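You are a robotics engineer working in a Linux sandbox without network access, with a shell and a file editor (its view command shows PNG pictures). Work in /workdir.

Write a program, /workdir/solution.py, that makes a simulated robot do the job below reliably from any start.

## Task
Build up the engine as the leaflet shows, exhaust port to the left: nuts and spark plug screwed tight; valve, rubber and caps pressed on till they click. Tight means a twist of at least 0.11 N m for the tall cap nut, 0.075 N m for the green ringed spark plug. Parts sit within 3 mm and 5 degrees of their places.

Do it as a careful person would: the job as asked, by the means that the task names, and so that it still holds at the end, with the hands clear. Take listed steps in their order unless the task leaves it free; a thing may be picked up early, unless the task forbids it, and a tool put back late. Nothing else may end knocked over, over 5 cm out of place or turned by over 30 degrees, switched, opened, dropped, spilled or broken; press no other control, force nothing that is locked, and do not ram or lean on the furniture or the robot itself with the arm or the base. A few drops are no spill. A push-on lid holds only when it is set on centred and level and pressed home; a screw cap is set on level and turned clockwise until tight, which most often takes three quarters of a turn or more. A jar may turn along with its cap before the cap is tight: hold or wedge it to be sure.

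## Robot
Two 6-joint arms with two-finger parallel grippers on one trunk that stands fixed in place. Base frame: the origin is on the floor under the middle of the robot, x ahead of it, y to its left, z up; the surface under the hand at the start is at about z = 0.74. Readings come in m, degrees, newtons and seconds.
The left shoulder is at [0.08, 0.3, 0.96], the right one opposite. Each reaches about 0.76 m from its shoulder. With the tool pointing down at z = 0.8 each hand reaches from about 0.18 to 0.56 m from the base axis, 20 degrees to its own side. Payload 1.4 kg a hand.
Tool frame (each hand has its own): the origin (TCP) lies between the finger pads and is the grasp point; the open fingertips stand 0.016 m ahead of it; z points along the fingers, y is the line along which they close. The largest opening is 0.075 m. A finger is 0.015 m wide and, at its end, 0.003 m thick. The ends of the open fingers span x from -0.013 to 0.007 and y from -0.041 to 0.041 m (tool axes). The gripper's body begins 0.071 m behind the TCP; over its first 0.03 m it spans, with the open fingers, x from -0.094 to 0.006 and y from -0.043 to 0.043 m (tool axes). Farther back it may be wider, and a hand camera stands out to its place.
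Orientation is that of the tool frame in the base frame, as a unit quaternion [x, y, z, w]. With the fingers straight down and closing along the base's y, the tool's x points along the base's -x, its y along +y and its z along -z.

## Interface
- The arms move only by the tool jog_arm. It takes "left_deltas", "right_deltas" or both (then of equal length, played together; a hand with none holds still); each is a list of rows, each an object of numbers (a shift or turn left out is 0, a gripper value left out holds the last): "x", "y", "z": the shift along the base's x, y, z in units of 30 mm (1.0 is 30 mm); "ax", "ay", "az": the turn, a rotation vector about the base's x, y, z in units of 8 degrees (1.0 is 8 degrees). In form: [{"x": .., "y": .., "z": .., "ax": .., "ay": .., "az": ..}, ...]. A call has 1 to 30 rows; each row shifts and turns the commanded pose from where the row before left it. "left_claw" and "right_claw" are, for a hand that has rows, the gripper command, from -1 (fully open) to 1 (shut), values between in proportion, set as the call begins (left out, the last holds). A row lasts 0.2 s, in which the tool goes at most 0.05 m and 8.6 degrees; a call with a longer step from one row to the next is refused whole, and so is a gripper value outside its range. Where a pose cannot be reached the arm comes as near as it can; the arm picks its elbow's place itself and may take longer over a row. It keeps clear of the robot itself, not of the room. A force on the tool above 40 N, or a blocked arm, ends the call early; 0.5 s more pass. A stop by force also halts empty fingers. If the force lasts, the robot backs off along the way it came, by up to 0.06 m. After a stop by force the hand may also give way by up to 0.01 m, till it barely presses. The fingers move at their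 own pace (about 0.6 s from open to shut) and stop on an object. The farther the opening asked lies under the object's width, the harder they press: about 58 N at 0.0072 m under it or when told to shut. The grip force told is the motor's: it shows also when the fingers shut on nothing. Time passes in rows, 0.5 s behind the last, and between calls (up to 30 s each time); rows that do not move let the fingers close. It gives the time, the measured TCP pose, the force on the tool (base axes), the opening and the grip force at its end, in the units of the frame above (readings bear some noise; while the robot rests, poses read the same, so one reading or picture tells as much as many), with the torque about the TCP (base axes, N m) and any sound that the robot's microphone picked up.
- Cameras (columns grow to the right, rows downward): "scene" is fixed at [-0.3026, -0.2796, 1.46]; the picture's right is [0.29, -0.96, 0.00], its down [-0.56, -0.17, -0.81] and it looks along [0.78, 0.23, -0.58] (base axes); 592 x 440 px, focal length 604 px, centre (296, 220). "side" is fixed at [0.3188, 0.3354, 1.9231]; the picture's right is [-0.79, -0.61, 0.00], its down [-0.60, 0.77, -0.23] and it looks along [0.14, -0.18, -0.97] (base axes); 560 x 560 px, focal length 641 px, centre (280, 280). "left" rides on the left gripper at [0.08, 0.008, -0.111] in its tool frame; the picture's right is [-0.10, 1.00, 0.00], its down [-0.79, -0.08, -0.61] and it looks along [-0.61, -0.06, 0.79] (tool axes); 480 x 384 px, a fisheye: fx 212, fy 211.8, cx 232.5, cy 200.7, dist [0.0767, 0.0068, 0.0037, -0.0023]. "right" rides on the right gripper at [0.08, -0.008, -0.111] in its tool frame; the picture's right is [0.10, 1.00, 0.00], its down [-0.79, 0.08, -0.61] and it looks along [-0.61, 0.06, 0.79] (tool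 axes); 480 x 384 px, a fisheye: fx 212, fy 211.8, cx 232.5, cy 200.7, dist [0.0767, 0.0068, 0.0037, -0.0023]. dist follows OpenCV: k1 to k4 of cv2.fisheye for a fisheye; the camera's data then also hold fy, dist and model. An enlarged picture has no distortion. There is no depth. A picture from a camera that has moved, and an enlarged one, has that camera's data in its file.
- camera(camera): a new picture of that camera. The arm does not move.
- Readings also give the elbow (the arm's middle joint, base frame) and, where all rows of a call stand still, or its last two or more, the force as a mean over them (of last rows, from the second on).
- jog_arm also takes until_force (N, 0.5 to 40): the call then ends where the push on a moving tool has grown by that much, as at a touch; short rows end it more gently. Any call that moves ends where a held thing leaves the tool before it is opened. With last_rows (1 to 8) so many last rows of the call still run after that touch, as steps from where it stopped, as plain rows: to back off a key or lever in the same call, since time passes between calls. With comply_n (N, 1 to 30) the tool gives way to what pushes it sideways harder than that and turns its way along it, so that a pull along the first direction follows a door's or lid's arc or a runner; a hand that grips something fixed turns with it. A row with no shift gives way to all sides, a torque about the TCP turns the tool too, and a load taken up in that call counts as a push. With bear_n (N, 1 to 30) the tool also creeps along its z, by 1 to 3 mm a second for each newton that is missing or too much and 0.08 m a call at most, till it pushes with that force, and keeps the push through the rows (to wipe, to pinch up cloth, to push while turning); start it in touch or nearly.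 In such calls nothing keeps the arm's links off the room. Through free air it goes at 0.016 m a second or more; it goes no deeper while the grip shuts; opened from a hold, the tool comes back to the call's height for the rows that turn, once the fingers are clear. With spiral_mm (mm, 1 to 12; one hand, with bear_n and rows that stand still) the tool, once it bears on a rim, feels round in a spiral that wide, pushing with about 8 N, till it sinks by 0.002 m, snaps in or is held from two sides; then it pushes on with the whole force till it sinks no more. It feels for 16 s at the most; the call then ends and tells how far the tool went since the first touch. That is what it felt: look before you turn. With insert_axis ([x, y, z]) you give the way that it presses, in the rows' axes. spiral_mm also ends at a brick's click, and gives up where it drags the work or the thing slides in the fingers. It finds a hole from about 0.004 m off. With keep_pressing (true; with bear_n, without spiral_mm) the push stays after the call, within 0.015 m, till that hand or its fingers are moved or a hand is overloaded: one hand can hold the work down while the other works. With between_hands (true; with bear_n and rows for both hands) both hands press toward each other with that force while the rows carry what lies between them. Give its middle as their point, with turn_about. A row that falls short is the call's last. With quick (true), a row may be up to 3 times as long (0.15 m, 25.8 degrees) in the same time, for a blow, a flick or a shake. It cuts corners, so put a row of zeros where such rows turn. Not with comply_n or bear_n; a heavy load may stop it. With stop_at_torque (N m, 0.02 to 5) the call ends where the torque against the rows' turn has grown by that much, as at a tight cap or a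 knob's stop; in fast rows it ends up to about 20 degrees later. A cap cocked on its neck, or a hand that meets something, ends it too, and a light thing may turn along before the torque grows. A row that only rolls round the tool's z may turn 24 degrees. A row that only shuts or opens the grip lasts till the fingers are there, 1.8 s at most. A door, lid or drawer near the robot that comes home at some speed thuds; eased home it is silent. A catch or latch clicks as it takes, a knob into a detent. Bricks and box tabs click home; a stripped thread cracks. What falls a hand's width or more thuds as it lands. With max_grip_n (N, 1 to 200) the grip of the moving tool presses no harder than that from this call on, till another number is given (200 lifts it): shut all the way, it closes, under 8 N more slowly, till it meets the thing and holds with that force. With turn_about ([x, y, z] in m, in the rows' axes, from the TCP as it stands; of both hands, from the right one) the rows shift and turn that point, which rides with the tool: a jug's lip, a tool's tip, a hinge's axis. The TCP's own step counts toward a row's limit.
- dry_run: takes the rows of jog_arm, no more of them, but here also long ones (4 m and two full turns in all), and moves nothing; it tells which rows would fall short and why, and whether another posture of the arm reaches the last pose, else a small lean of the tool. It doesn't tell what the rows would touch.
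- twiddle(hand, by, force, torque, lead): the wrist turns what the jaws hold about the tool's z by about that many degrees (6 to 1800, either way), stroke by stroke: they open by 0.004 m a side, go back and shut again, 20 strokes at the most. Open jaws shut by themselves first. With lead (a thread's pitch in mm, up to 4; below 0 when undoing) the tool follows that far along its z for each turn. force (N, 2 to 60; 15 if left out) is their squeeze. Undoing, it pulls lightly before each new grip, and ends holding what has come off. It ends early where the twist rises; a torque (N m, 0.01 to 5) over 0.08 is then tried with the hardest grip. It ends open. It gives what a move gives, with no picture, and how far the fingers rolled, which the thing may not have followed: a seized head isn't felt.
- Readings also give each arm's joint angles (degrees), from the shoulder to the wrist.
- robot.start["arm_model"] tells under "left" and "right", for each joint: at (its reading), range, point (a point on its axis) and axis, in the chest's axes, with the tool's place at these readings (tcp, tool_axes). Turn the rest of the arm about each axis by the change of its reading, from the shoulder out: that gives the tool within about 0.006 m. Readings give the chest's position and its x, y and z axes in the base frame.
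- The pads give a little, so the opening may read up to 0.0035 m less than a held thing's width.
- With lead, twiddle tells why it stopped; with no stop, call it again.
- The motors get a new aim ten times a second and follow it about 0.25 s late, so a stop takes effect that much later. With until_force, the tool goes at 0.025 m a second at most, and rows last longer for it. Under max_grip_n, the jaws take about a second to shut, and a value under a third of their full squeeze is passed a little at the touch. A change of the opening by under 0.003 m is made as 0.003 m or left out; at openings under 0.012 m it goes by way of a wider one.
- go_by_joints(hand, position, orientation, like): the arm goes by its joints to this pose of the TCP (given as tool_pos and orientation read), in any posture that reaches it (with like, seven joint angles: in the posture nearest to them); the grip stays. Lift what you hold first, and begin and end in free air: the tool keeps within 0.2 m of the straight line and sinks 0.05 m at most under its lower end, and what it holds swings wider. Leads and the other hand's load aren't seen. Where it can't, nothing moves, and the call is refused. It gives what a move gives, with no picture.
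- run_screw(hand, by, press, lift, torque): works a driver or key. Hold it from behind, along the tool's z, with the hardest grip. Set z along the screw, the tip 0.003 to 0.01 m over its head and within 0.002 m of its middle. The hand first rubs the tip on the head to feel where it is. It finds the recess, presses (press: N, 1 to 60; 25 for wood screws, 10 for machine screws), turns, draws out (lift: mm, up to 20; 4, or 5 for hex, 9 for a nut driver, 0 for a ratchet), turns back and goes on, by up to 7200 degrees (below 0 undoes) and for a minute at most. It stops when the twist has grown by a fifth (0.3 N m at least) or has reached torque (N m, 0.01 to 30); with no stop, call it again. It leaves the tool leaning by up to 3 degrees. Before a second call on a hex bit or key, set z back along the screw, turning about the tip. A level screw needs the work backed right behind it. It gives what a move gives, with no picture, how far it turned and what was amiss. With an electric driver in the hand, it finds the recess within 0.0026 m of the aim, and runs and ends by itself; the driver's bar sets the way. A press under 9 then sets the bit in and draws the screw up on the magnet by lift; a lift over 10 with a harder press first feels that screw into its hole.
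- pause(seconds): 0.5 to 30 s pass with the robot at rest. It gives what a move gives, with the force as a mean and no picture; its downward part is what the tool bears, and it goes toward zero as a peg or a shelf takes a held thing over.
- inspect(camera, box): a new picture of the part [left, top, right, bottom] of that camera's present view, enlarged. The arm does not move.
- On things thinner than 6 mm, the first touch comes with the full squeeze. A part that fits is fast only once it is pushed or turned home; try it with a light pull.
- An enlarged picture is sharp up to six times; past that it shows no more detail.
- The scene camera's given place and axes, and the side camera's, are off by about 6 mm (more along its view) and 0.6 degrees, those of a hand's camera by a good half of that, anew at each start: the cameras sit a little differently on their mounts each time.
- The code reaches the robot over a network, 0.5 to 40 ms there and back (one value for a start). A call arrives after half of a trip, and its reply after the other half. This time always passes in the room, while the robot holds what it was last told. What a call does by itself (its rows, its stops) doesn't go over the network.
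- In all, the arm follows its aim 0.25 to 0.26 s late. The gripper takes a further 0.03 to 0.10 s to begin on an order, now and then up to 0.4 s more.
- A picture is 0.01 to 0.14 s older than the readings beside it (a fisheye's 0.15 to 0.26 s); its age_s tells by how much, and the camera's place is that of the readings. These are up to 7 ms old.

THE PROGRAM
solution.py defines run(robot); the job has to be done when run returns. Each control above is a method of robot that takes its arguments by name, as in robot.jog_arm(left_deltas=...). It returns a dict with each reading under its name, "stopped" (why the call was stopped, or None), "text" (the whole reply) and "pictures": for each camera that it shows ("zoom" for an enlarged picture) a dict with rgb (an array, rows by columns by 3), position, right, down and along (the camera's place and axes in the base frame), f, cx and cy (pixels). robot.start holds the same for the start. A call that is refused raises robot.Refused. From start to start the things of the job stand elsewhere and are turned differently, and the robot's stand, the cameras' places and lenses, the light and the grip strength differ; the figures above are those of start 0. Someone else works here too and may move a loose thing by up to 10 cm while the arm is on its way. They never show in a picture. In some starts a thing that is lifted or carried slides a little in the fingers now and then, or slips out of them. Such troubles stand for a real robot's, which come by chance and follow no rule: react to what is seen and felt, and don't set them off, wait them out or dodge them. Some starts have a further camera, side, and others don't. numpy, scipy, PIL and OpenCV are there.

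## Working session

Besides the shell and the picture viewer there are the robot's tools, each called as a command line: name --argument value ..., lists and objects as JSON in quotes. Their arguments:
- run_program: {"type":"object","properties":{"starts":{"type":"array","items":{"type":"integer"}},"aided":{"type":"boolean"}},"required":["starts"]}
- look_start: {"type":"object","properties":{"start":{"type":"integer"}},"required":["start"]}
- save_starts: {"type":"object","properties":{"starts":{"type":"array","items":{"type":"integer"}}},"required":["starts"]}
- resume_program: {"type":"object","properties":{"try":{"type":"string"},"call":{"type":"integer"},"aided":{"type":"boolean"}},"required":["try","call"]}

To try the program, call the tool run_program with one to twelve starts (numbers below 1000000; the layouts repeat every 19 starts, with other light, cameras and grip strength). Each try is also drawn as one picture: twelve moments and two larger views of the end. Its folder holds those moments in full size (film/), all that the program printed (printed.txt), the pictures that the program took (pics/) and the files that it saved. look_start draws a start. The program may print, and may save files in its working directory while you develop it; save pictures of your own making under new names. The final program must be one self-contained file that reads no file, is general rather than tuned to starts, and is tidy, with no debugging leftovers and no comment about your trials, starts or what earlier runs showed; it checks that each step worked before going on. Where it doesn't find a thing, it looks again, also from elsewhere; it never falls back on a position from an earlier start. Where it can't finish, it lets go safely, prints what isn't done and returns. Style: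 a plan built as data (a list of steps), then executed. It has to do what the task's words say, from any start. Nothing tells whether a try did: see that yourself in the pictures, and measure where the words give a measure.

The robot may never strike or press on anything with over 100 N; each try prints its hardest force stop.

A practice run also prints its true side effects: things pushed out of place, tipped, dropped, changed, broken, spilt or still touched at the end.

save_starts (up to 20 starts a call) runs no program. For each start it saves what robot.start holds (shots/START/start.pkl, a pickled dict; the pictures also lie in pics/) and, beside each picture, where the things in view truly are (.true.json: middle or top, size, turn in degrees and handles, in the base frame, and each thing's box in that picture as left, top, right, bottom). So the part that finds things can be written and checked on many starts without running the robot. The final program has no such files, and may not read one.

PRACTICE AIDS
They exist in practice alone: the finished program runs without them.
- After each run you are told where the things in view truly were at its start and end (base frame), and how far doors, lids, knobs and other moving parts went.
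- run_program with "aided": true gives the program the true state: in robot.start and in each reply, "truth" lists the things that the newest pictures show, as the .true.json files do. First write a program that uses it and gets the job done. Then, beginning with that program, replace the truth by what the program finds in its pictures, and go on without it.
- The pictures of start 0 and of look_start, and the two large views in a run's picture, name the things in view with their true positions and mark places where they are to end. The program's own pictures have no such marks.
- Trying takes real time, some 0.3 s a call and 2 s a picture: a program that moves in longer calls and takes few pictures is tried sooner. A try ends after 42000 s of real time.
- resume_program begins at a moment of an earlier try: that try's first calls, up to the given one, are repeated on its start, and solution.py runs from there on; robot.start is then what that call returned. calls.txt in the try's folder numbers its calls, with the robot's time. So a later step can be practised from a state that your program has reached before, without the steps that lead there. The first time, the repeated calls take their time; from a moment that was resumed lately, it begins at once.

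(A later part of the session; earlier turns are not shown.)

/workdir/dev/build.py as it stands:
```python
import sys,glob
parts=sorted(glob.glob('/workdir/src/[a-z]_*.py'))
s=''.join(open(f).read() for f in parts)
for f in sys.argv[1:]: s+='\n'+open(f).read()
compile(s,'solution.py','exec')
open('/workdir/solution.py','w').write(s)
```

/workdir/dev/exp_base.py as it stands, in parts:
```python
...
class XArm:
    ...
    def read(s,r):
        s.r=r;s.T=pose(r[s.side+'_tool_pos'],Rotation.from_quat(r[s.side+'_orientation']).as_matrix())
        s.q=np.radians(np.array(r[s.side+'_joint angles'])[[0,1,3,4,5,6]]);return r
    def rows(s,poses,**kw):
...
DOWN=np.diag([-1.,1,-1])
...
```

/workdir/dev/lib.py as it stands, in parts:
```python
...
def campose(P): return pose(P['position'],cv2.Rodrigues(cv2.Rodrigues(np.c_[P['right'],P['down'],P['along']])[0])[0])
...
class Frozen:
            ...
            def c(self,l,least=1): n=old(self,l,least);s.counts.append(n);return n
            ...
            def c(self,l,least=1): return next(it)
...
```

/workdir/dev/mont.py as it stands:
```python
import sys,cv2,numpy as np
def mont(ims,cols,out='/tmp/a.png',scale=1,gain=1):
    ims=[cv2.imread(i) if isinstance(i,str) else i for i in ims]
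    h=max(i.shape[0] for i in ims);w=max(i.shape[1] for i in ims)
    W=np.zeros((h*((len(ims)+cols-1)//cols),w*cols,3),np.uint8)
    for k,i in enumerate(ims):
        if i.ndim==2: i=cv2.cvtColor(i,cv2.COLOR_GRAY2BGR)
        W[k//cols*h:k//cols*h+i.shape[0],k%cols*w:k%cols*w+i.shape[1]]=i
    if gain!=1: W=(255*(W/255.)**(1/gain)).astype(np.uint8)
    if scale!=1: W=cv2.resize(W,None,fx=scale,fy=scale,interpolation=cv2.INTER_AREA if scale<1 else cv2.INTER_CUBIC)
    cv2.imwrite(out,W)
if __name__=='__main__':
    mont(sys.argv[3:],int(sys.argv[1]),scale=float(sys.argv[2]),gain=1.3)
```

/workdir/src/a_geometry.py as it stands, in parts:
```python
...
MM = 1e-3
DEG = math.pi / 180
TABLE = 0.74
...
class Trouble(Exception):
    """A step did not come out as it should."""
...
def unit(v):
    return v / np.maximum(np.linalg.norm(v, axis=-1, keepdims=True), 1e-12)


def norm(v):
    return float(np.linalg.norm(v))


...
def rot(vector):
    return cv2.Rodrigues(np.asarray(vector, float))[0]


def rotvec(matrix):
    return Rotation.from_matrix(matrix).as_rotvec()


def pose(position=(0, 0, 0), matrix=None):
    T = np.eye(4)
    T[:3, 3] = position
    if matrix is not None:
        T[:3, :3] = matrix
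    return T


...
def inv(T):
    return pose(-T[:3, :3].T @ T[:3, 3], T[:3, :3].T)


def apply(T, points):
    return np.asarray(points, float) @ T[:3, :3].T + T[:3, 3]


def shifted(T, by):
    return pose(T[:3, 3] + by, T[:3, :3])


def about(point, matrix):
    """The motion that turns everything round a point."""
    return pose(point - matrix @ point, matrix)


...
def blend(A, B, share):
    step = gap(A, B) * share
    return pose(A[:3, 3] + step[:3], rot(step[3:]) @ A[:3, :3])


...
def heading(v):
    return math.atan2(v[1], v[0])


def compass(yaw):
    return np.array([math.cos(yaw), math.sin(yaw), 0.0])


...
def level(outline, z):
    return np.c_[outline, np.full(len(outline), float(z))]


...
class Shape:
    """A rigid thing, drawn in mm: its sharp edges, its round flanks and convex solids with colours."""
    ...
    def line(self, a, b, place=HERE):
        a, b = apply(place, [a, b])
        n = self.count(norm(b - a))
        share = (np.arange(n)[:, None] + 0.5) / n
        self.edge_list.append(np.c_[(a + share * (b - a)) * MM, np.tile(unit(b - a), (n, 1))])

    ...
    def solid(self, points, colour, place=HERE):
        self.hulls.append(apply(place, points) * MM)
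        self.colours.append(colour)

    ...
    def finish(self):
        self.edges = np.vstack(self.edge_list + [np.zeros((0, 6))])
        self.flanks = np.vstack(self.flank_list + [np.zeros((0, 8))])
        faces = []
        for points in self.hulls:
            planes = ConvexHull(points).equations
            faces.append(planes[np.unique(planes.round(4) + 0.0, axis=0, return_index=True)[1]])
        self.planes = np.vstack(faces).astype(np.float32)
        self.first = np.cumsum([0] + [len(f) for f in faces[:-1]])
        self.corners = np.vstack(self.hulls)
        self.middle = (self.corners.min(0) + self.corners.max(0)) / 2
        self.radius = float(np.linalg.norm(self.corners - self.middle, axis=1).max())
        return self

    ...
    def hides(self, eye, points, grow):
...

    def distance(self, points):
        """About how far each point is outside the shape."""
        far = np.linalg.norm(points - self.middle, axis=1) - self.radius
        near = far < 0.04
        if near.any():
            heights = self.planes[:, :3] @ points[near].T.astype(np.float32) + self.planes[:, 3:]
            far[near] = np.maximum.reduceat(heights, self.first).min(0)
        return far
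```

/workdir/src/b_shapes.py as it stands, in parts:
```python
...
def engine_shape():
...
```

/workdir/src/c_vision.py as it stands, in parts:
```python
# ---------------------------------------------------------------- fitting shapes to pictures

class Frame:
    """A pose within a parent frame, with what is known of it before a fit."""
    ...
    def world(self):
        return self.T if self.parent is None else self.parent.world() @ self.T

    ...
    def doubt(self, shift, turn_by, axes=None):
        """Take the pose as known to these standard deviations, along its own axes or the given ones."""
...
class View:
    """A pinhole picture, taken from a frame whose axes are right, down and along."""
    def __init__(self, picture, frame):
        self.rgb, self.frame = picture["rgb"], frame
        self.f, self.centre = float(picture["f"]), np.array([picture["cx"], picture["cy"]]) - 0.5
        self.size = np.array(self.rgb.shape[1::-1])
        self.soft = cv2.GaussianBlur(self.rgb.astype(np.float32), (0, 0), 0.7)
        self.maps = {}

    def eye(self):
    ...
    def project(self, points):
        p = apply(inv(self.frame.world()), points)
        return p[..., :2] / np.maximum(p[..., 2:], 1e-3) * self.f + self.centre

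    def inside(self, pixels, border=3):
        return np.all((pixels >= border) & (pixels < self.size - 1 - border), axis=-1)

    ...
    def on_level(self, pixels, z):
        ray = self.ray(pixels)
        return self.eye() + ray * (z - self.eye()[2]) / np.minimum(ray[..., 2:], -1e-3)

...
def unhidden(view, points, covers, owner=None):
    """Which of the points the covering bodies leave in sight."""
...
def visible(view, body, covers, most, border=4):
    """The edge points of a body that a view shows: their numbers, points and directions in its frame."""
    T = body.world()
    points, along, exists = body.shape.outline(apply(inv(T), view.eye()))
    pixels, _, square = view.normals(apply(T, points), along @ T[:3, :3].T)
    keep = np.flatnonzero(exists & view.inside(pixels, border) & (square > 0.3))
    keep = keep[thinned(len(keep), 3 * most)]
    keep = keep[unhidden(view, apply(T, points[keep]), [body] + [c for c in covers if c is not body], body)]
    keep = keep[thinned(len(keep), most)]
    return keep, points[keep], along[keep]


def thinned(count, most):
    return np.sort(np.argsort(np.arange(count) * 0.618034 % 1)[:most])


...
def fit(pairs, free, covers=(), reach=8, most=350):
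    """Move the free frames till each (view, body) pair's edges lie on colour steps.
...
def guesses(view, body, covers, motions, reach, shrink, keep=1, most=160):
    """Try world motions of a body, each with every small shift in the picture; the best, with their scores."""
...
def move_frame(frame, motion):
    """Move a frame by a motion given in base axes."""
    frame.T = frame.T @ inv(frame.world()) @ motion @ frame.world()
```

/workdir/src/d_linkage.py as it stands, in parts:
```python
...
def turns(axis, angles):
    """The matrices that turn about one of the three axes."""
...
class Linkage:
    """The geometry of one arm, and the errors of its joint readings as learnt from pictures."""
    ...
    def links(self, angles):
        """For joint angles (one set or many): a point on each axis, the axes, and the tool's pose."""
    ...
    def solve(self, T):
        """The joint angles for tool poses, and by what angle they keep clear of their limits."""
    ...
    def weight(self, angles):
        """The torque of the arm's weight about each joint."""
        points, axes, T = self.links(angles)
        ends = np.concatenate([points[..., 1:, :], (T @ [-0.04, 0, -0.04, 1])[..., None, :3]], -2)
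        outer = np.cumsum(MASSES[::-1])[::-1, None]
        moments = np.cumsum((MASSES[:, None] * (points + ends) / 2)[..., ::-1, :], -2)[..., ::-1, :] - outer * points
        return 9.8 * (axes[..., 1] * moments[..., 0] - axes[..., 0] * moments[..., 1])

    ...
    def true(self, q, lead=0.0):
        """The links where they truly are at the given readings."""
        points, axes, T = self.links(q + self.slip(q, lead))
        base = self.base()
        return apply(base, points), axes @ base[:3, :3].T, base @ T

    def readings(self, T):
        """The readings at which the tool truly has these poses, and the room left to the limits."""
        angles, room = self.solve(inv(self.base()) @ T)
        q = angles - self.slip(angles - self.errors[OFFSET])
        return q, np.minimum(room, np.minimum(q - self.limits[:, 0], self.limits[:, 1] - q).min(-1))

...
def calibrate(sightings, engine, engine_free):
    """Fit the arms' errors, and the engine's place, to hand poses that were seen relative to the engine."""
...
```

```bash
cd /workdir; cat > src/e_arm.py <<'EOF'
# ---------------------------------------------------------------- the room and the arms

class Body(Frame):
    """A thing with a shape and a pose."""

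    def __init__(self, name, shape, T, parent=None, halo=-0.25 * MM):
        super().__init__(T, parent, shape)
        self.name, self.halo = name, halo

    def centre(self):
        return apply(self.world(), self.shape.middle)


def trunk_shape():
    s = Shape(10)
    s.box((-250, -380, 815), (135, 380, 895), "black")
    s.box((-160, -50, 895), (-30, 50, 1500), "black")
    return s.finish()


class Room:
    """Everything that stands on or by the bench."""

    def __init__(self):
        self.trunk = Body("trunk", trunk_shape(), np.eye(4))
        self.bodies = []
        self.engine = None
        self.walls = np.zeros((0, 4))

    def clearance(self, balls, skip=(), table=True):
        """The least gap between the balls (rows of x, y, z and radius) and the things."""
        balls = balls.reshape(-1, 4)
        least = (balls[:, 2] - balls[:, 3]).min() - TABLE if table else 1.0
        for wall in self.walls:
            least = min(least, (balls[:, :3] @ wall[:3] + wall[3] - balls[:, 3]).min())
        low, high = (balls[:, :3] - balls[:, 3:]).min(0), (balls[:, :3] + balls[:, 3:]).max(0)
        for body in self.bodies:
            centre = body.centre()
            if body not in skip and norm(centre - np.clip(centre, low, high)) < body.shape.radius + 0.04:
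                least = min(least, body.shape.gap(apply(inv(body.world()), balls[:, :3]), balls[:, 3]))
        return least


def carried(poses, balls):
    """Balls given in a frame, at each of its poses."""
    points = balls[:, :3] @ np.swapaxes(poses[..., :3, :3], -1, -2) + poses[..., None, :3, 3]
    return np.concatenate([points, np.broadcast_to(balls[:, 3:], points.shape[:-1] + (1,))], -1)


def hand_balls(opening):
    """Balls that cover the hand; those far from the fingertips are padded, since their place is less sure."""
    finger = FINGER_BALLS + [0, opening / 2, 0, 0]
    balls = np.vstack([finger, finger * [1, -1, 1, 1], PALM_BALLS])
    balls[:, 3] += 0.03 * np.maximum(np.linalg.norm(balls[:, :3] * [1, 0, 1], axis=1) - 0.02, 0)
    return balls


def stance(yaw, pitch, roll=0.0):
    """Tool orientations that lean from straight down towards a heading, then roll about the fingers."""
    return turns(2, yaw) @ turns(1, -pitch) @ DOWN @ turns(2, roll)


def poses_of(positions, matrices):
    T = np.zeros(np.broadcast_shapes(np.shape(positions)[:-1], np.shape(matrices)[:-2]) + (4, 4))
    T[..., :3, :3], T[..., :3, 3], T[..., 3, 3] = matrices, positions, 1
    return T


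FOLDED = np.radians([0, -40, 140, 10, 90, 0])
ROOM_TO_LIMITS = 4 * DEG
MOST_OPEN = 0.075
JOINT_COST = np.array([1.5, 1.0, 1.0, 0.6, 0.6, 0.4])
STIFFNESS = np.array([80.0, 80.0, 80.0, 10.0, 10.0, 10.0])


class Arm:
    """One arm with its hand and camera. Poses are the true ones, as far as they are known."""

    def __init__(self, robot, side, room):
        self.robot, self.side, self.room = robot, side, room
        self.linkage = Linkage(robot.start, side)
        self.lens = robot.start["pictures"][side]
        self.other = self.load = self.aim = None
        self.fix, self.fixed_at = np.eye(4), FOLDED
        self.adrift = False
        self.read(robot.start)
        axes = rot(rotvec(np.c_[self.lens["right"], self.lens["down"], self.lens["along"]]))
        self.mount = inv(self.told) @ pose(self.lens["position"], axes)

    # ---- readings

    def read(self, reply):
        self.reply = reply
        self.told = pose(reply[self.side + "_tool_pos"], Rotation.from_quat(reply[self.side + "_orientation"]).as_matrix())
        self.q = self.linkage.solve(self.told)[0]
        self.opening = float(reply[self.side + "_opening"])
        if self.aim is None:
            self.aim = self.q
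        self.hand = Frame(self.correction(self.q) @ self.modelled())
        self.fingers = [Body("finger", shape, pose((0, side * self.opening / 2, 0)), self.hand, 1.2 * MM)
                        for side, shape in FINGERS.items()]
        self.palm = Body("palm", PALM, np.eye(4), self.hand, 3 * MM)
        if self.load is not None:
            self.load.parent = self.hand

    def modelled(self):
        return self.linkage.true(self.q, self.aim - self.q)[2]

    def correction(self, q):
        """What the last sighting of the engine added to the model; it fades away from that posture."""
        share = math.exp(-(norm(q - self.fixed_at) / 0.6) ** 2)
        anchor = self.linkage.links(self.fixed_at)[2]
        return blend(anchor, self.fix @ anchor, share) @ inv(anchor)

    def learn(self):
        """Keep what a fit has found of the hand's pose."""
        self.fix, self.fixed_at = self.hand.T @ inv(self.modelled()), self.q

    def postures(self, T):
        """The readings that give these poses of the hand, and the room left to the joints' limits."""
        middle = self.linkage.readings(T.reshape(-1, 4, 4)[-1])[0]
        return self.linkage.readings(inv(self.correction(middle)) @ T)

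    def friction(self, q):
        """How far the command must be ahead of each joint to keep it moving."""
        load = np.abs(self.linkage.weight(q))
        return (np.array([0.35, 0.35, 0.6, 1.0, 0.95, 0.74]) + load * [0, 0.12, 0.08, 0.25, 0, 0]) * DEG

    # ---- keeping clear

    def limb_balls(self, q):
        points, axes, _ = self.linkage.true(q)
        back = unit(points[..., 2, :] - points[..., 3, :])
        knee = points[..., 2, :] + 0.055 * np.cross(axes[..., 2, :], back)
        spans = [(points[..., 1, :], points[..., 2, :], 5, 0.05), (knee, points[..., 3, :], 6, 0.045),
                 (points[..., 4, :], points[..., 4, :] - 0.06 * axes[..., 4, :], 3, 0.04)]
        return np.stack([np.concatenate([a + (b - a) * share, np.full(a.shape[:-1] + (1,), radius)], -1)
                         for a, b, count, radius in spans for share in np.linspace(0, 1, count)], -2)

    def outline(self, q):
        """A few coarse balls for the whole arm."""
        hand = np.array([(-0.04, 0, -0.15, 0.04), (-0.07, 0, -0.07, 0.06), (-0.02, 0, -0.07, 0.06),
                         (-0.01, 0, -0.015, 0.045), (0.04, 0, -0.122, 0.025), (0.088, 0, -0.122, 0.025)])
        if self.load is not None:
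            hand = np.vstack([hand, np.r_[apply(self.load.T, self.load.shape.middle), self.load.shape.radius]])
        return np.concatenate([self.limb_balls(q), carried(self.linkage.true(q)[2], hand)], -2)

    def apart(self, q, other_q):
        a, b = self.outline(q).reshape(-1, 1, 4), self.other.outline(other_q).reshape(1, -1, 4)
        return float((np.linalg.norm(a[..., :3] - b[..., :3], axis=2) - a[..., 3] - b[..., 3]).min())

    def clearance(self, q, opening=None, skip=(), table=True):
        """The least gap between the empty arm, in any of these postures, and the room or the trunk."""
        hand = carried(self.linkage.true(q)[2], hand_balls(self.opening if opening is None else opening))
        limbs = self.limb_balls(q)
        outer = np.concatenate([hand[..., ::3, :], hand[..., -8:, :], limbs[..., 6:, :]], -2).reshape(-1, 4)
        least = min(self.room.trunk.shape.gap(outer[:, :3], outer[:, 3]) - 0.012,
                    self.room.clearance(limbs, skip) - 0.01)
        return least if least < 0 else min(least, self.room.clearance(hand, skip, table))

    def free(self, path):
        """The least gap on a way through open space, the load and the other arm included."""
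        skip = [self.load]
        least = min(self.apart(path, self.other.q) - 0.005, self.clearance(path, skip=skip))
        if self.load is not None and least > 0:
            load = carried(self.linkage.true(path)[2] @ self.load.T, self.load.shape.skin)
            outer = load.reshape(-1, 4)
            least = min(least, self.room.clearance(load, skip), self.room.trunk.shape.gap(outer[:, :3], outer[:, 3]))
        return least

    def divided(self, corners, shift, turn_by):
        """Postures along straight lines in joint space, close enough for the tool to move in such steps."""
        path = [corners[0][None]]
        for a, b in zip(corners, corners[1:]):
            T = self.linkage.links(np.linspace(a, b, 9))[2]
            steps = np.array([gap(P, Q) for P, Q in zip(T, T[1:])])
            count = 8 * max(np.linalg.norm(steps[:, :3], axis=1).max() / shift,
                            np.linalg.norm(steps[:, 3:], axis=1).max() / turn_by)
            path.append(np.linspace(a, b, int(count) + 2)[1:])
        return np.vstack(path)

    def detours(self, start, goal):
        yield []
        for lift in (8, 16, 28):
            up = np.array([0, -lift, 0, lift / 2, 0, 0]) * DEG
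            yield [(start + goal) / 2 + up]
            yield [start + up]
            yield [goal + up]
            yield [start + up, goal + up]
        yield [np.r_[q[0], FOLDED[1:]] for q in (start, goal)]
        chance = np.random.default_rng(0)
        for spread in np.linspace(0.1, 0.5, 60):
            up = np.array([0, -spread, 0, 0, 0, 0])
            yield [q + up + chance.normal(0, spread / 2, 6) for q in (start, goal)]

    def route(self, goal):
        """Corners in joint space of a free way to a posture."""
        ends = [min(self.free(q[None]), 0.02) - 0.003 for q in (self.q, goal)]
        limits = self.linkage.limits + [ROOM_TO_LIMITS, -ROOM_TO_LIMITS]
        for detour in self.detours(self.q, goal):
            corners = [self.q] + [np.clip(q, np.maximum(limits[:, 0], [-2, -2, 0.5, -2, 0, -3]), limits[:, 1])
                                  for q in detour] + [goal]
            path = self.divided(corners, 0.02, 8 * DEG)
            if (self.free(path[:3]) > min(ends) and self.free(path[-3:]) > min(ends)
                    and (len(path) < 7 or self.free(path[3:-3]) > max(min(ends), 0.012))):
                return corners
        raise Trouble(f"the {self.side} arm finds no free way")

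    # ---- moving

    def play(self, aims, **options):
        """Command these postures, one a row. Tells why the arm stopped early, if it did."""
        rows, last = [], self.linkage.links(self.aim)[2]
        for q, T in zip(aims, self.linkage.links(np.asarray(aims))[2]):
            step = gap(last, T)
            count = int(max(norm(step[:3]) / 0.049, norm(step[3:]) / (8.5 * DEG))) + 1
            values = np.r_[step[:3] / 0.03, step[3:] / (8 * DEG)] / count
            for k in range(count):
                rows.append((dict(zip(("x", "y", "z", "ax", "ay", "az"), values.tolist())),
                             pose(last[:3, 3] + step[:3] * (k + 1) / count,
                                  rot(step[3:] * (k + 1) / count) @ last[:3, :3])))
            last = T
        for first in range(0, len(rows), 30):
            part = rows[first:first + 30]
            reply = self.robot.jog_arm(**{self.side + "_deltas": [row for row, _ in part]}, **options)
            trouble = reply["stopped"] or ("out of reach" if "out of reach" in reply["text"] else None)
            self.aim = None if trouble else self.linkage.solve(part[-1][1])[0]
            self.read(reply)
            if trouble:
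                self.adrift = True
                return trouble
        return None

    def follow(self, path, rest=2, push=0.0):
        """Go along postures, with the command ahead of each joint by its friction and by a push."""
        path = np.vstack([self.q, path])
        leads, lead = [], np.clip((self.aim - self.q) / self.friction(self.q), -1, 1)
        for k in range(1, len(path)):
            ahead = path[min(k + 2, len(path) - 1)] - path[k - 1]
            moving = np.minimum(np.abs(ahead) / (0.12 * DEG), 1) ** 2
            lead = moving * np.sign(ahead) + (1 - moving) * lead * 0.5
            leads.append(lead)
        aims = path[1:] + np.array(leads) * self.friction(path[1:]) + push
        return self.play(np.vstack([aims] + [aims[-1]] * rest))

    def travel(self, goal, rest=2):
        """Go through open space to a posture."""
        if self.adrift:
            self.anchor()
        speed = 0.04 if self.load is None else 0.032
        trouble = self.follow(self.divided(self.route(goal), speed, 8 * DEG)[1:], rest)
        if trouble or np.abs(self.q - goal).max() > 6 * DEG:
            raise Trouble(f"the {self.side} arm did not get through: {trouble}")

    def anchor(self):
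        """Set the command anew, since it is not known exactly after a stop."""
        try:
            reply = self.robot.go_by_joints(hand=self.side, position=self.told[:3, 3].tolist(),
                                            orientation=Rotation.from_matrix(self.told[:3, :3]).as_quat().tolist(),
                                            like=list(self.reply[self.side + "_joint angles"]))
        except self.robot.Refused:
            return
        self.aim, self.adrift = self.q, False
        self.read(reply)

    def park(self):
        goal = FOLDED + [-5 * DEG, 0, 0, 0, 0, 0]
        if np.abs(self.q - goal).max() > 6 * DEG:
            self.travel(goal, rest=0)

    def glide(self, goal, step=0.012, rest=2):
        """Go straight to a pose."""
        way = gap(self.hand.T, goal)
        count = int(max(norm(way[:3]) / step, norm(way[3:]) / (500 * step * DEG))) + 1
        path, room = self.postures(np.array([blend(self.hand.T, goal, (k + 1) / count) for k in range(count)]))
        if room.min() < -3 * DEG:
            raise Trouble(f"the {self.side} arm cannot reach")
        return self.follow(path, rest)

    def jaws(self, opening, force=200, rows=1):
        """Open or shut the fingers; they press with this force at the most."""
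        claw = float(np.clip(1 - 2 * opening / MOST_OPEN, -1, 1))
        return self.play([self.aim] * rows, **{self.side + "_claw": claw}, max_grip_n=force)

    # ---- seeing

    def box_round(self, centre, half):
        """The box of the fisheye picture whose enlargement covers a square, given as slopes off the axis."""
        lens = self.lens
        matrix = np.array([[lens["f"], 0, lens["cx"]], [0, lens.get("fy", lens["f"]), lens["cy"]], [0, 0, 1.0]])
        dist, size = np.array(lens["dist"], float), lens["rgb"].shape[1::-1]
        corners = np.array([[-1, -1], [1, -1], [1, 1], [-1, 1.0]])
        pixels = cv2.fisheye.distortPoints((centre + half * corners)[None], matrix, dist)[0]
        box = np.array([max(pixels[0, 0], pixels[3, 0]), max(pixels[0, 1], pixels[1, 1]),
                        min(pixels[1, 0], pixels[2, 0]), min(pixels[2, 1], pixels[3, 1])])
        box[:2] = np.clip(box[:2], 0, np.array(size) - 20.0)
        box[2:] = np.clip(box[2:], box[:2] + 20, size)
        return box.tolist()

    def picture(self, point, radius):
        """An enlarged picture of the ball round a point."""
        local = apply(inv(self.hand.T @ self.mount), point)
        depth = max(local[2], 0.03)
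        half = min(max(radius * norm(local) / depth ** 2, 0.17), 1.1)
        reply = self.robot.inspect(camera=self.side, box=self.box_round(np.clip(local[:2] / depth, -1.3, 1.3), half))
        view = View(reply["pictures"]["zoom"], Frame(self.mount, self.hand))
        view.arm, view.covers = self, self.fingers + [self.palm]
        return view

    def cover(self):
        """The arm as another camera sees it."""
        return self.fingers + [self.palm, Body("camera", CAMERA, np.eye(4), self.hand, 2 * MM)]

    def viewpoints(self, point, far, rise, want=None):
        """Postures from which the camera sees a point past the fingers, the most convenient first."""
        outward = heading(point - self.linkage.foot)
        yaw, pitch, roll, distance = (a.ravel() for a in np.meshgrid(
            outward + np.arange(-180, 180, 15) * DEG, np.arange(90 - rise[1], 91 - rise[0], 8) * DEG,
            np.array([-70, -35, 0, 35, 70]) * DEG, np.linspace(*far, 4)))
        R = stance(yaw, pitch, roll)
        eyes = point - R[:, :, 2] * distance[:, None]
        R = R @ turns(1, np.array(11 * DEG))
        q, room = self.linkage.readings(poses_of(eyes - R @ self.mount[:3, 3], R))
        cost = np.linalg.norm((q - self.q) * JOINT_COST, axis=1) + 8 * (distance - far[0])
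        if want is not None:
            cost += want(eyes)
        order = [k for k in np.argsort(cost) if room[k] > 2 * ROOM_TO_LIMITS]
        return q[order], eyes[order]

    def face(self, point, far=(0.2, 0.32), rise=(35, 90), want=None, sees=None, avoid=None):
        """Take the camera to where it sees a point. Tells whether there is such a place."""
        ways = 0
        for q, eye in itertools.islice(zip(*self.viewpoints(point, far, rise, want)), 400):
            if avoid is not None and self.apart(q, avoid) < 0.02:
                continue
            if (sees is None or sees(eye)) and self.free(q[None]) > 0.025:
                try:
                    self.travel(q, rest=3)
                    return True
                except Trouble:
                    ways += 1
                    if ways > 2:
                        break
        return False


EOF
python3 - <<'EOF'
s=open('/workdir/src/a_geometry.py').read()
a=s.index('    def distance(self, points):')
s=s[:a]+'''    def distance(self, points):
        """About how far each point is outside the shape; below zero inside it."""
        heights = self.planes[:, :3] @ points.T.astype(np.float32) + self.planes[:, 3:]
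        return np.maximum.reduceat(heights, self.first).min(0)

    def gap(self, points, radii):
        """The least gap to a set of balls; gaps over 3 cm are only rough."""
        far = np.linalg.norm(points - np.clip(points, self.low, self.high), axis=1) - radii
        near = far < 0.03
        if near.any():
            far[near] = np.maximum(self.distance(points[near]) - radii[near], np.where(far[near] > 0, far[near], -1))
        return float(far.min())


'''
s=s.replace('''        self.middle = (self.corners.min(0) + self.corners.max(0)) / 2
''','''        self.low, self.high = self.corners.min(0), self.corners.max(0)
        self.middle = (self.low + self.high) / 2
        skin = np.vstack([self.corners, self.edges[:, :3]])
        skin = skin[np.unique(np.round(skin / self.spacing / (3 * MM)), axis=0, return_index=True)[1]]
        self.skin = np.c_[skin, np.zeros(len(skin))]
''')
open('/workdir/src/a_geometry.py','w').write(s)
s=open('/workdir/src/c_vision.py').read()
s=s.replace("        self.maps = {}\n","        self.maps, self.covers = {}, []\n")
s=s.replace("[body] + [c for c in covers if c is not body], body)]","[body] + [c for c in view.covers + list(covers) if c is not body], body)]")
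open('/workdir/src/c_vision.py','w').write(s)
EOF
python3 - <<'EOF'
import pickle
s=pickle.load(open('/workdir/shots/0/start.pkl','rb'));print({k:v for k,v in s['pictures']['left'].items() if k!='rgb'})
EOF
```

```text
{'position': array([0.3175, 0.3103, 0.9929]), 'right': array([0.1209, 0.9925, 0.0198]), 'down': array([ 0.7793, -0.1073,  0.6174]), 'along': array([ 0.6149, -0.0592, -0.7864]), 'f': 212.0, 'cx': 232.5, 'cy': 200.7, 'fy': 211.8, 'dist': array([ 0.0767,  0.0068,  0.0037, -0.0023]), 'model': 'fisheye', 'age_s': 0.181}
```

```bash
cd /workdir; cat > src/f_start.py <<'EOF'
# ---------------------------------------------------------------- getting one's bearings

def tint(rgb):
    """Redness, yellowness and brightness, all as logarithms."""
    r, g, b = np.moveaxis(np.log(np.asarray(rgb, np.float32) + 8), -1, 0)
    return np.stack([r - g, g - b, (r + g + b) / 3], -1)


def lock(view, engine, frame, covers=(), turn_by=8, reach=24):
    """Find a badly known frame, which carries the engine or the camera, by the engine's edges. Gives the match."""
    start, results = frame.T.copy(), []
    ray = unit(engine.centre() - view.eye())
    motions = [about(view.eye(), rot(ray * a * DEG)) for a in range(-turn_by, turn_by + 1, 2)]
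    for _, motion in guesses(view, engine, covers, motions, reach, 5, keep=2):
        frame.T = start.copy()
        move_frame(frame, motion if frame is engine else inv(motion))
        fit([(view, engine)], [frame], covers, reach=20)
        match, count = fit([(view, engine)], [frame], covers)[0]
        results.append((match * min(count / 150, 1), frame.T.copy(), frame.spread))
    match, frame.T, frame.spread = max(results, key=lambda result: result[0])
    return match


def spot_engine(view):
    """The engine, found by its red plate, and how well it matches."""
    cell = 4 * MM
    grid = np.stack(np.broadcast_arrays(np.arange(0.15, 0.95, cell)[None], np.arange(-0.7, 0.7, cell)[:, None], TABLE), -1)
    colour = tint(cv2.remap(view.soft, view.project(grid).astype(np.float32), None, cv2.INTER_LINEAR))
    red = ((colour[..., 0] > 0.5) & (colour[..., 1] < 0.5 * colour[..., 0])).astype(np.uint8)
    red = cv2.morphologyEx(red, cv2.MORPH_OPEN, np.ones((2, 2), np.uint8))
    blobs = cv2.connectedComponents(cv2.dilate(red, np.ones((9, 9), np.uint8)))[1] * red
    sizes = np.bincount(blobs.ravel(), minlength=2)
    best, shape = (None, 0.0), engine_shape()
    for number in 1 + np.argsort(-sizes[1:])[:3]:
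        if sizes[number] < 100:
            break
        points = grid[blobs == number]
        middle = (points.min(0) + points.max(0)) / 2
        tries = []
        for yaw in np.arange(-200, 21, 5) * DEG:
            body = Body("engine", shape, pose(middle - 0.055 * compass(yaw), rot(Z * yaw)))
            tries.append(guesses(view, body, [], [np.eye(4)], 16, 4)[0] + (body,))
        for _, motion, body in sorted(tries, key=lambda item: -item[0])[:3]:
            body.T[:3, 3] = view.on_level(view.project(apply(motion, body.T[:3, 3])), TABLE)
            start = body.doubt((0.05, 0.05, 0.02), (0.05, 0.05, 0.2)).T.copy()
            fit([(view, body)], [body], reach=16)
            match, count = fit([(view, body)], [body])[0]
            if match * min(count / 150, 1) > best[1] and norm(body.T[:3, 3] - start[:3, 3]) < 0.08:
                best = body, match * min(count / 150, 1)
        if best[1] > 0.6:
            break
    return best


def find_mount(arm):
    """Find how the camera sits on the hand from the look of the fingers."""
    camera, pairs = Frame(arm.mount).doubt(3 * MM, 0.3 * DEG), []
    for opening in (0.07, 0.03):
        arm.jaws(opening, rows=3)
        view = arm.picture(apply(arm.hand.T, [0, 0, -0.015]), 0.075)
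        view.frame, camera.parent = camera, None
        for finger in arm.fingers:
            pairs.append((view, Body("finger", finger.shape, finger.T)))
        view.covers = [Body("palm", PALM, np.eye(4), halo=3 * MM)]
    fit(pairs, [camera], reach=20)
    if min(match for match, _ in fit(pairs, [camera])) < 0.4:
        return False
    arm.mount = camera.T
    return True


EOF
cd dev; cat >> lib.py <<'EOF'
def undist(P,f=260,n=(560,480)):
    u,v=np.meshgrid(np.arange(n[0])+.5,np.arange(n[1])+.5);c=np.array([n[0]/2,n[1]*.62])
    K=np.array([[P['f'],0,P['cx']-.5],[0,P['fy'],P['cy']-.5],[0,0,1]])
    m=cv2.fisheye.distortPoints(np.dstack([(u-c[0])/f,(v-c[1])/f]).reshape(1,-1,2),K,P['dist']).reshape(n[1],n[0],2).astype(np.float32)
    return dict(P,rgb=cv2.remap(P['rgb'],m,None,cv2.INTER_CUBIC),f=f,cx=c[0],cy=c[1])
EOF
cat > t5.py <<'EOF'
from lib import *
out={}
for n in range(19):
    s=pickle.load(open(f'../shots/{n}/start.pkl','rb'));line=''
    for cam in ('side','scene','right'):
        P=s['pictures'][cam];P=undist(P) if cam=='right' else P
        if cam!='right': P=dict(P,rgb=cv2.resize(P['rgb'],None,fx=2,fy=2,interpolation=cv2.INTER_CUBIC),f=P['f']*2,cx=P['cx']*2,cy=P['cy']*2)
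        t=time.time();v=View(P,Frame(campose(P)));b,m=spot_engine(v)
        line+=' | %s %.2f %s %.1fs'%(cam,m,None if b is None else np.r_[b.T[:3,3]*1e3,heading(b.T[:3,0])/DEG].round(),time.time()-t)
        if cam=='side' and b: out[n]=b.T
    print(n,line)
pickle.dump(out,open('eng_side.pkl','wb'))
EOF
export OMP_NUM_THREADS=1 OPENBLAS_NUM_THREADS=1; python3 t5.py
```

```text
0  | side 0.88 [ 500.  -73.  730. -135.] 0.3s | scene 0.88 [ 491.  -75.  746. -136.] 0.3s | right 0.87 [ 511.  -62.  743. -138.] 0.2s
1  | side 0.89 [389. -94. 732. -90.] 0.3s | scene 0.73 [392. -86. 735. -90.] 0.3s | right 0.55 [404. -91. 740. -94.] 0.7s
2  | side 0.66 [ 512. -174.  742.  -87.] 0.3s | scene 0.62 [ 553. -134.  742.  -91.] 0.3s | right 0.51 [ 732.  170.  725. -165.] 0.7s
3  | side 0.89 [ 488.  -52.  740. -135.] 0.3s | scene 0.91 [ 494.  -50.  743. -135.] 0.3s | right 0.61 [ 497.  -51.  737. -132.] 0.3s
4  | side 0.87 [ 531.  -94.  741. -135.] 0.3s | scene 0.93 [ 524.  -92.  742. -135.] 0.3s | right 0.43 [ 590.  -42.  740. -144.] 0.2s
5  | side 0.90 [ 527.  -98.  725. -135.] 0.3s | scene 0.81 [ 545.  -91.  744. -135.] 0.2s | right 0.53 [ 533.  -92.  733. -138.] 0.2s
6  | side 0.92 [ 493. -136.  733. -135.] 0.3s | scene 0.84 [ 497. -126.  745. -135.] 0.3s | right 0.66 [ 511. -130.  748. -140.] 0.2s
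7  | side 0.85 [ 498.  -50.  738. -135.] 0.2s | scene 0.79 [ 505.  -77.  734. -135.] 0.2s | right 0.65 [ 500.  -54.  738. -137.] 0.2s
8  | side 0.50 [463. -90. 762. 178.] 0.2s | scene 0.90 [493. -90. 747. -90.] 0.2s | right 0.39 [ 509.  -89.  742. -103.] 0.2s
9  | side 0.86 [482. -81. 731. -90.] 0.2s | scene 0.53 [ 491. -179.  720.  -89.] 0.5s | right 0.80 [485. -86. 740. -88.] 0.2s
10  | side 0.90 [484.  10. 739. -90.] 0.2s | scene 0.85 [480.  17. 736. -90.] 0.2s | right 0.56 [483. -59. 745. -88.] 0.4s
11  | side 0.94 [ 500.  -65.  739. -135.] 0.2s | scene 0.90 [ 493.  -60.  733. -135.] 0.2s | right 0.81 [ 499.  -55.  748. -135.] 0.2s
12  | side 0.75 [390. 249. 733. -91.] 0.2s | scene 0.92 [400. 252. 724. -90.] 0.2s | right 0.28 [ 493. -541.  741.  -38.] 0.2s
13  | side 0.85 [442. -35. 733. -90.] 0.2s | scene 0.43 [436. -49. 738. -90.] 0.2s | right 0.86 [448. -38. 737. -90.] 0.2s
14  | side 0.87 [ 485. -130.  734. -135.] 0.2s | scene 0.92 [ 495. -117.  744. -135.] 0.2s | right 0.46 [ 590. -206.  750.   -7.] 0.4s
15  | side 0.89 [ 465.  -95.  734. -135.] 0.2s | scene 0.87 [ 476.  -77.  749. -135.] 0.2s | right 0.61 [ 450.  -91.  742. -134.] 0.2s
16  | side 0.91 [446. -42. 732. -90.] 0.2s | scene 0.68 [416. -20. 742. -90.] 0.2s | right 0.48 [730. 191. 714. -98.] 0.4s
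17  | side 0.89 [ 486.  -54.  736. -135.] 0.2s | scene 0.84 [ 492.  -57.  740. -135.] 0.2s | right 0.84 [ 471.  -57.  730. -131.] 0.2s
18  | side 0.90 [492.   9. 734. -90.] 0.2s | scene 0.73 [500.  -5. 745. -91.] 0.2s | right 0.55 [ 757.   19.  740. -177.] 0.4s
```

```bash
cd /workdir/dev; cat > t6.py <<'EOF'
from lib import *
E=pickle.load(open('eng_side.pkl','rb'));ims=[]
for n in (0,1,3,4,5,6,7,9,10,11,12,13,14,15,16,17,18):
    s=pickle.load(open(f'../shots/{n}/start.pkl','rb'));P=s['pictures']['side'];v=View(P,Frame(campose(P)))
    xs=np.arange(-600,560,3.);ys=np.arange(480,-330,-3.)
    G=apply(E[n],np.stack(np.broadcast_arrays(xs[None,:],ys[:,None],0.),-1)*MM)
    im=cv2.remap(v.rgb[...,::-1].copy(),v.project(G).astype(np.float32),None,cv2.INTER_LINEAR)
    im=(255*(im/255.)**(1/1.4)).astype(np.uint8)
    for x in range(-500,560,100): cv2.line(im,((x+600)//3,0),((x+600)//3,999),(0,255,255) if x else (0,0,255),1)
    for y in range(-300,480,100): cv2.line(im,(0,(480-y)//3),(999,(480-y)//3),(0,255,255) if y else (0,0,255),1)
    for sh in ((.06,.3,.74),(.06,-.3,.74)):
        p=apply(inv(E[n]),sh)*1e3;cv2.circle(im,(int((p[0]+600)/3),int((480-p[1])/3)),157,(255,0,0),1)
    cv2.putText(im,str(n),(5,20),0,.7,(255,255,255),2);ims.append(im)
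mont(ims[:15],5)
EOF
python3 t6.py
```

```text
(no output)
```

View /tmp/a.png

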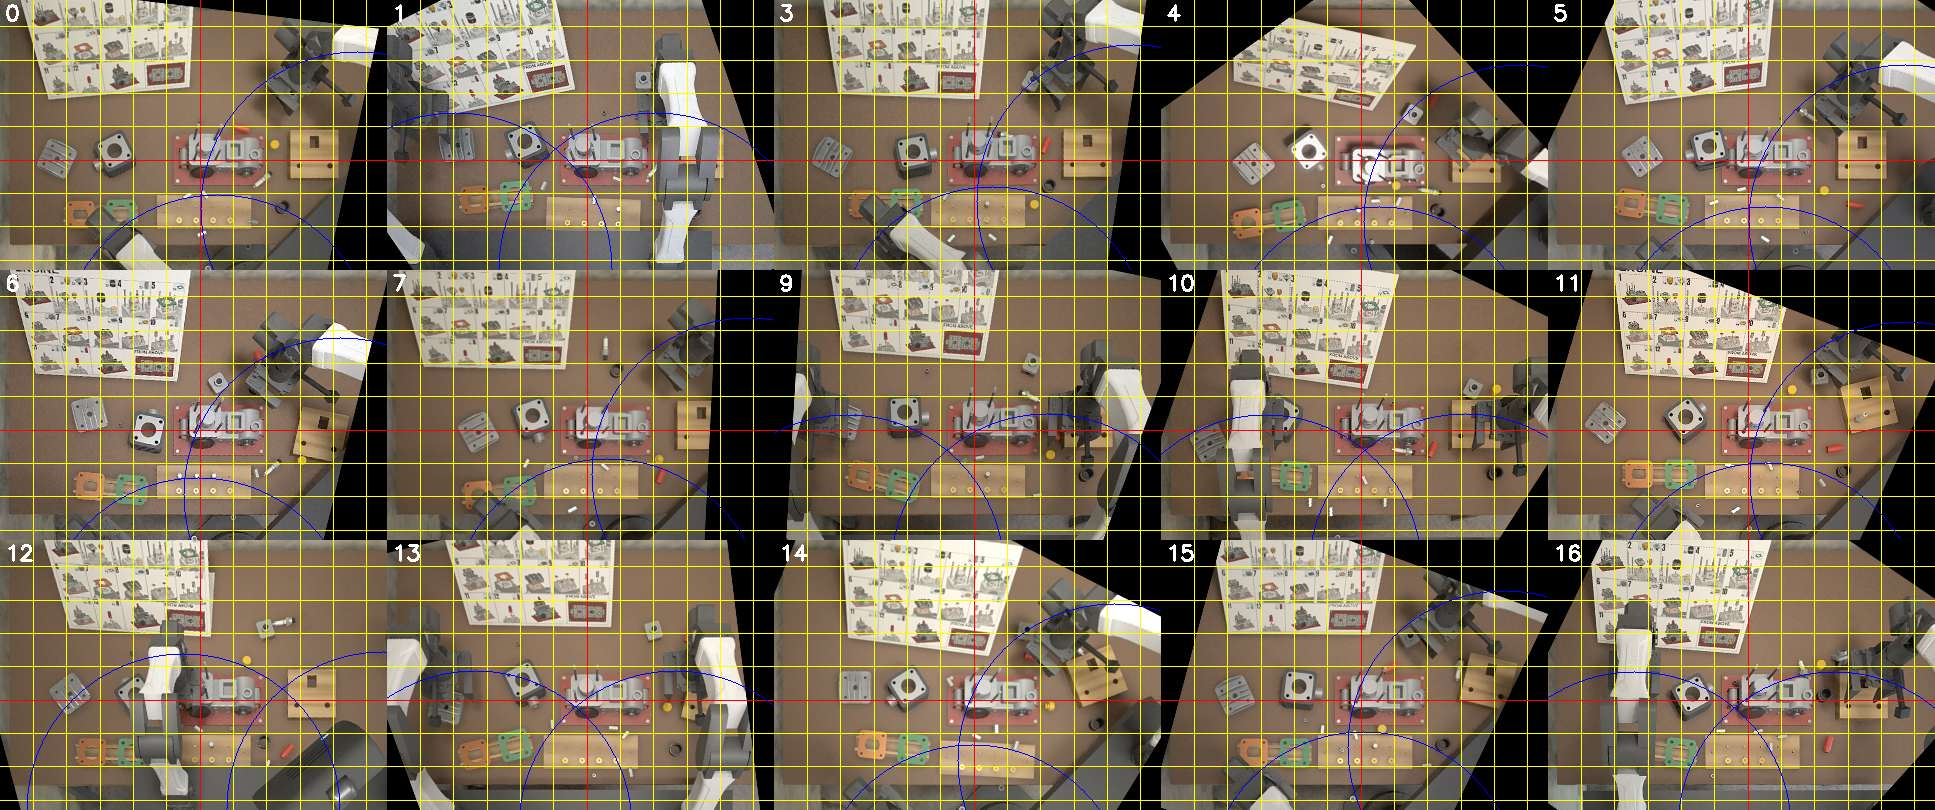

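```bash
cd /workdir
cat >> src/f_start.py <<'EOF'
BENCH = (-0.57, -0.255), (0.55, 0.44)


def unknown_shape():
    """The space that is kept out of till the things on the bench have been seen."""
    s = Shape(50)
    s.box((-600, -260, 0), (600, 450, 190), "grey")
    s.solid([(x, y, z) for x in (-560, 130) for y, z in ((100, 0), (250, 380), (450, 380), (450, 0))], "grey")
    return s.finish()


class Eyes:
    """What the two hand cameras find out about the arms and the engine."""

    def __init__(self, robot):
        self.robot, self.room = robot, Room()
        self.arms = [Arm(robot, side, self.room) for side in ("left", "right")]
        self.arms[0].other, self.arms[1].other = self.arms[::-1]
        self.engine, self.sightings = None, []

    def place(self, x, y, z=0.0):
        """A point given in mm in the engine's frame."""
        return apply(self.engine.T, np.array([x, y, z]) * MM)

    def set_engine(self, engine):
        """Stand the engine level on the bench; the bench's walls go with it."""
        engine.T = pose((*engine.T[:2, 3], TABLE), rot(Z * heading(engine.T[:3, 0])))
        self.engine = self.room.engine = engine
        right, back = engine.T[:3, 0], engine.T[:3, 1]
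        self.room.walls = np.array([np.r_[right, -right @ apply(engine.T, (*BENCH[0], 0))],
                                    np.r_[-back, back @ apply(engine.T, (*BENCH[1], 0))]])

    def wide_views(self):
        for arm in self.arms:
            yield arm.picture(np.array([0.48, 0.3 * arm.linkage.foot[1], TABLE]), 0.24)
        for name, picture in self.robot.start["pictures"].items():
            if name not in ("left", "right"):
                twice = {key: 2 * picture[key] for key in ("f", "cx", "cy")}
                twice["rgb"] = cv2.resize(picture["rgb"], None, fx=2, fy=2, interpolation=cv2.INTER_CUBIC)
                axes = rot(rotvec(np.c_[picture["right"], picture["down"], picture["along"]]))
                yield View(twice, Frame(pose(picture["position"], axes)))
        for swivel in (25, 0, 50, -20):
            for arm in self.arms:
                yaw = -math.copysign(swivel * DEG, arm.linkage.foot[1])
                spot = arm.linkage.foot * [1, 1, 0] + 0.28 * compass(yaw) + 1.06 * Z
                arm.travel(arm.postures(pose(spot, stance(yaw, 20 * DEG)))[0], rest=3)
                yield arm.picture(spot * [1, 1, 0] + 0.15 * compass(yaw) + TABLE * Z, 0.24)
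                arm.park()

    def find_engine(self):
        best = None, 0.0
        for count, view in enumerate(self.wide_views()):
            best = max(best, spot_engine(view), key=lambda found: found[1])
            if best[1] > 0.8 or (best[1] > 0.7 and count > 2):
                return best[0]
        if best[1] < 0.5:
            raise Trouble("the engine is not to be seen")
        return best[0]

    def covers(self, arm):
        """What may hide things from an arm's camera."""
        return [body for body in self.room.bodies if body.name != "unknown"] + arm.other.cover()

    def sight(self, arm, rough=False):
        """Take a picture of the engine and learn from it where the hand is. Tells whether that worked."""
        view = arm.picture(self.place(45, 0, 70), 0.13)
        arm.hand.doubt(0.03 if rough else 0.004, 0.08 if rough else 0.02)
        match = lock(view, self.engine, arm.hand, self.covers(arm), *((8, 24) if rough else (0, 8)))
        if match < 0.7:
            arm.read(arm.reply)
            return False
        self.sightings.append((arm.linkage, arm.q, arm.aim - arm.q, inv(self.engine.T) @ arm.hand.T, arm.hand.spread / 8))
        return True

    def study(self, arm, views=7):
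        """Look at the engine from postures that tell most about the arm's errors."""
        target, done = self.place(45, 0, 70), 0
        for _ in range(2 * views):
            postures = arm.viewpoints(target, (0.27, 0.36), (35, 90))[0]
            postures = postures[thinned(len(postures), 150)]
            doubts = []
            for q in postures:
                influence = arm.linkage.influence(q, np.zeros(6))[1] * np.array([1, 1, 1, 0.15, 0.15, 0.15])[:, None]
                doubts.append(math.log(np.trace(influence @ arm.linkage.spread @ influence.T))
                              - (0.35 if done else 3) * norm((q - arm.q) * JOINT_COST))
            for q in postures[np.argsort(doubts)[::-1]]:
                if norm(q - arm.q) > 0.3 and arm.free(q[None]) > (0.025 if done > 1 else 0.05):
                    arm.travel(q, rest=3)
                    break
            if self.sight(arm, rough=done < 3):
                done += 1
                calibrate(self.sightings, self.engine, True)
                self.set_engine(self.engine)
                arm.read(arm.reply)
            if done == views:
                return
        if done < 4:
            raise Trouble(f"the {arm.side} camera does not make out the engine")

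    def get_bearings(self):
        """Lift the hands, find the engine and learn the errors of the arms and cameras."""
        for arm in self.arms:
            arm.glide(pose(arm.hand.T[:3, 3] + [-0.01, 0, 0.13], stance(0.0, 8 * DEG)), step=0.03)
            if not find_mount(arm):
                arm.glide(shifted(arm.hand.T, [-0.04, 0, 0.02]), step=0.03)
                find_mount(arm)
            arm.jaws(0.06)
        self.set_engine(self.find_engine())
        self.room.bodies = [self.engine, Body("unknown", unknown_shape(), np.eye(4), self.engine)]
        for arm in self.arms:
            arm.other.park()
            self.study(arm)


EOF
cd dev; cat > rec.py <<'EOF'
import pickle,time,traceback
def pack(view,**kw):
    a=view.arm
    return dict(rgb=cv2.imencode('.png',view.rgb)[1],f=view.f,cx=view.centre[0]+.5,cy=view.centre[1]+.5,hand=view.frame.parent.T.copy(),mount=view.frame.T.copy(),
        side=a.side,opening=a.opening,q=a.q.copy(),oq=a.other.q.copy(),ohand=a.other.hand.T.copy(),oopening=a.other.opening,**kw)
EOF
cat > exp5.py <<'EOF'
def run(robot):
    e=Eyes(robot);out=dict(start={k:v for k,v in robot.start.items() if k!='pictures'},views=[])
    try:
        e.get_bearings();print('bearings',e.arms[0].reply['t'],e.arms[1].reply['t'],len(e.sightings),time.process_time())
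        cells=apply(e.engine.T,level(np.array(list(itertools.product(np.arange(-.52,.51,.025),np.arange(-.25,.3,.025)))),.01))
        loc=apply(inv(e.engine.T),cells)
        cells=cells[(cells[:,0]>.16)&(e.engine.shape.distance(loc)>.012)&~((loc[:,0]<.0)&(loc[:,1]>.2))]
        wanted=np.full(len(cells),2.);tries=np.zeros(len(cells))
        near=np.linalg.norm(cells[:,None]-cells,axis=2)
        for rnd in range(12):
            w=wanted*(tries<2)*(wanted>0)
            if w.sum()<3: break
            k=np.argmax(((near<.2)@w)*(w>0));target=cells[k];tries[near[k]<.06]+=1
            arm=min(e.arms,key=lambda a:norm(a.linkage.foot-target));arm.other.park()
            if not arm.face(target,far=(.33,.45),rise=(45,90),sees=lambda eye:not e.engine.shape.hides(apply(inv(e.engine.T),eye),apply(inv(e.engine.T),target[None]),.005)[0]): print('no view',target);continue
            probe=View(dict(rgb=np.zeros((480,600,3),np.uint8),f=220,cx=300,cy=230),Frame(arm.mount,arm.hand))
            way=probe.eye()-cells;far=np.linalg.norm(way,axis=1)
            covers=e.covers(arm)+arm.fingers+[arm.palm]
            ok=probe.inside(probe.project(cells))&(far<.55)&(way[:,2]/far>.6)&unhidden(probe,cells,covers)&(wanted>0)
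            for t in range(8):
                gain=(near<.1)@(ok*1.)
                j=np.argmax(gain*ok)
                if not ok.any() or (gain[j]<8 and t): break
                v=arm.picture(cells[ok&(near[j]<.1)].mean(0),.11);got=ok&v.inside(v.project(cells),25)
                wanted[got]-=1;ok&=~got;ok[j]=False;out['views'].append(pack(v,stop=rnd))
        print('survey',rnd,len(out['views']),(wanted==2).sum(),(wanted==1).sum(),arm.reply['t'],time.process_time())
    except Exception: traceback.print_exc()
    out.update(engine=e.engine.T,errors=[a.linkage.errors for a in e.arms],mounts=[a.mount for a in e.arms],sightings=[(s[0] is e.arms[1].linkage,)+s[1:] for s in e.sightings])
    pickle.dump(out,open('data.pkl','wb'))
EOF
python3 build.py rec.py exp5.py
```

```text
(no output)
```

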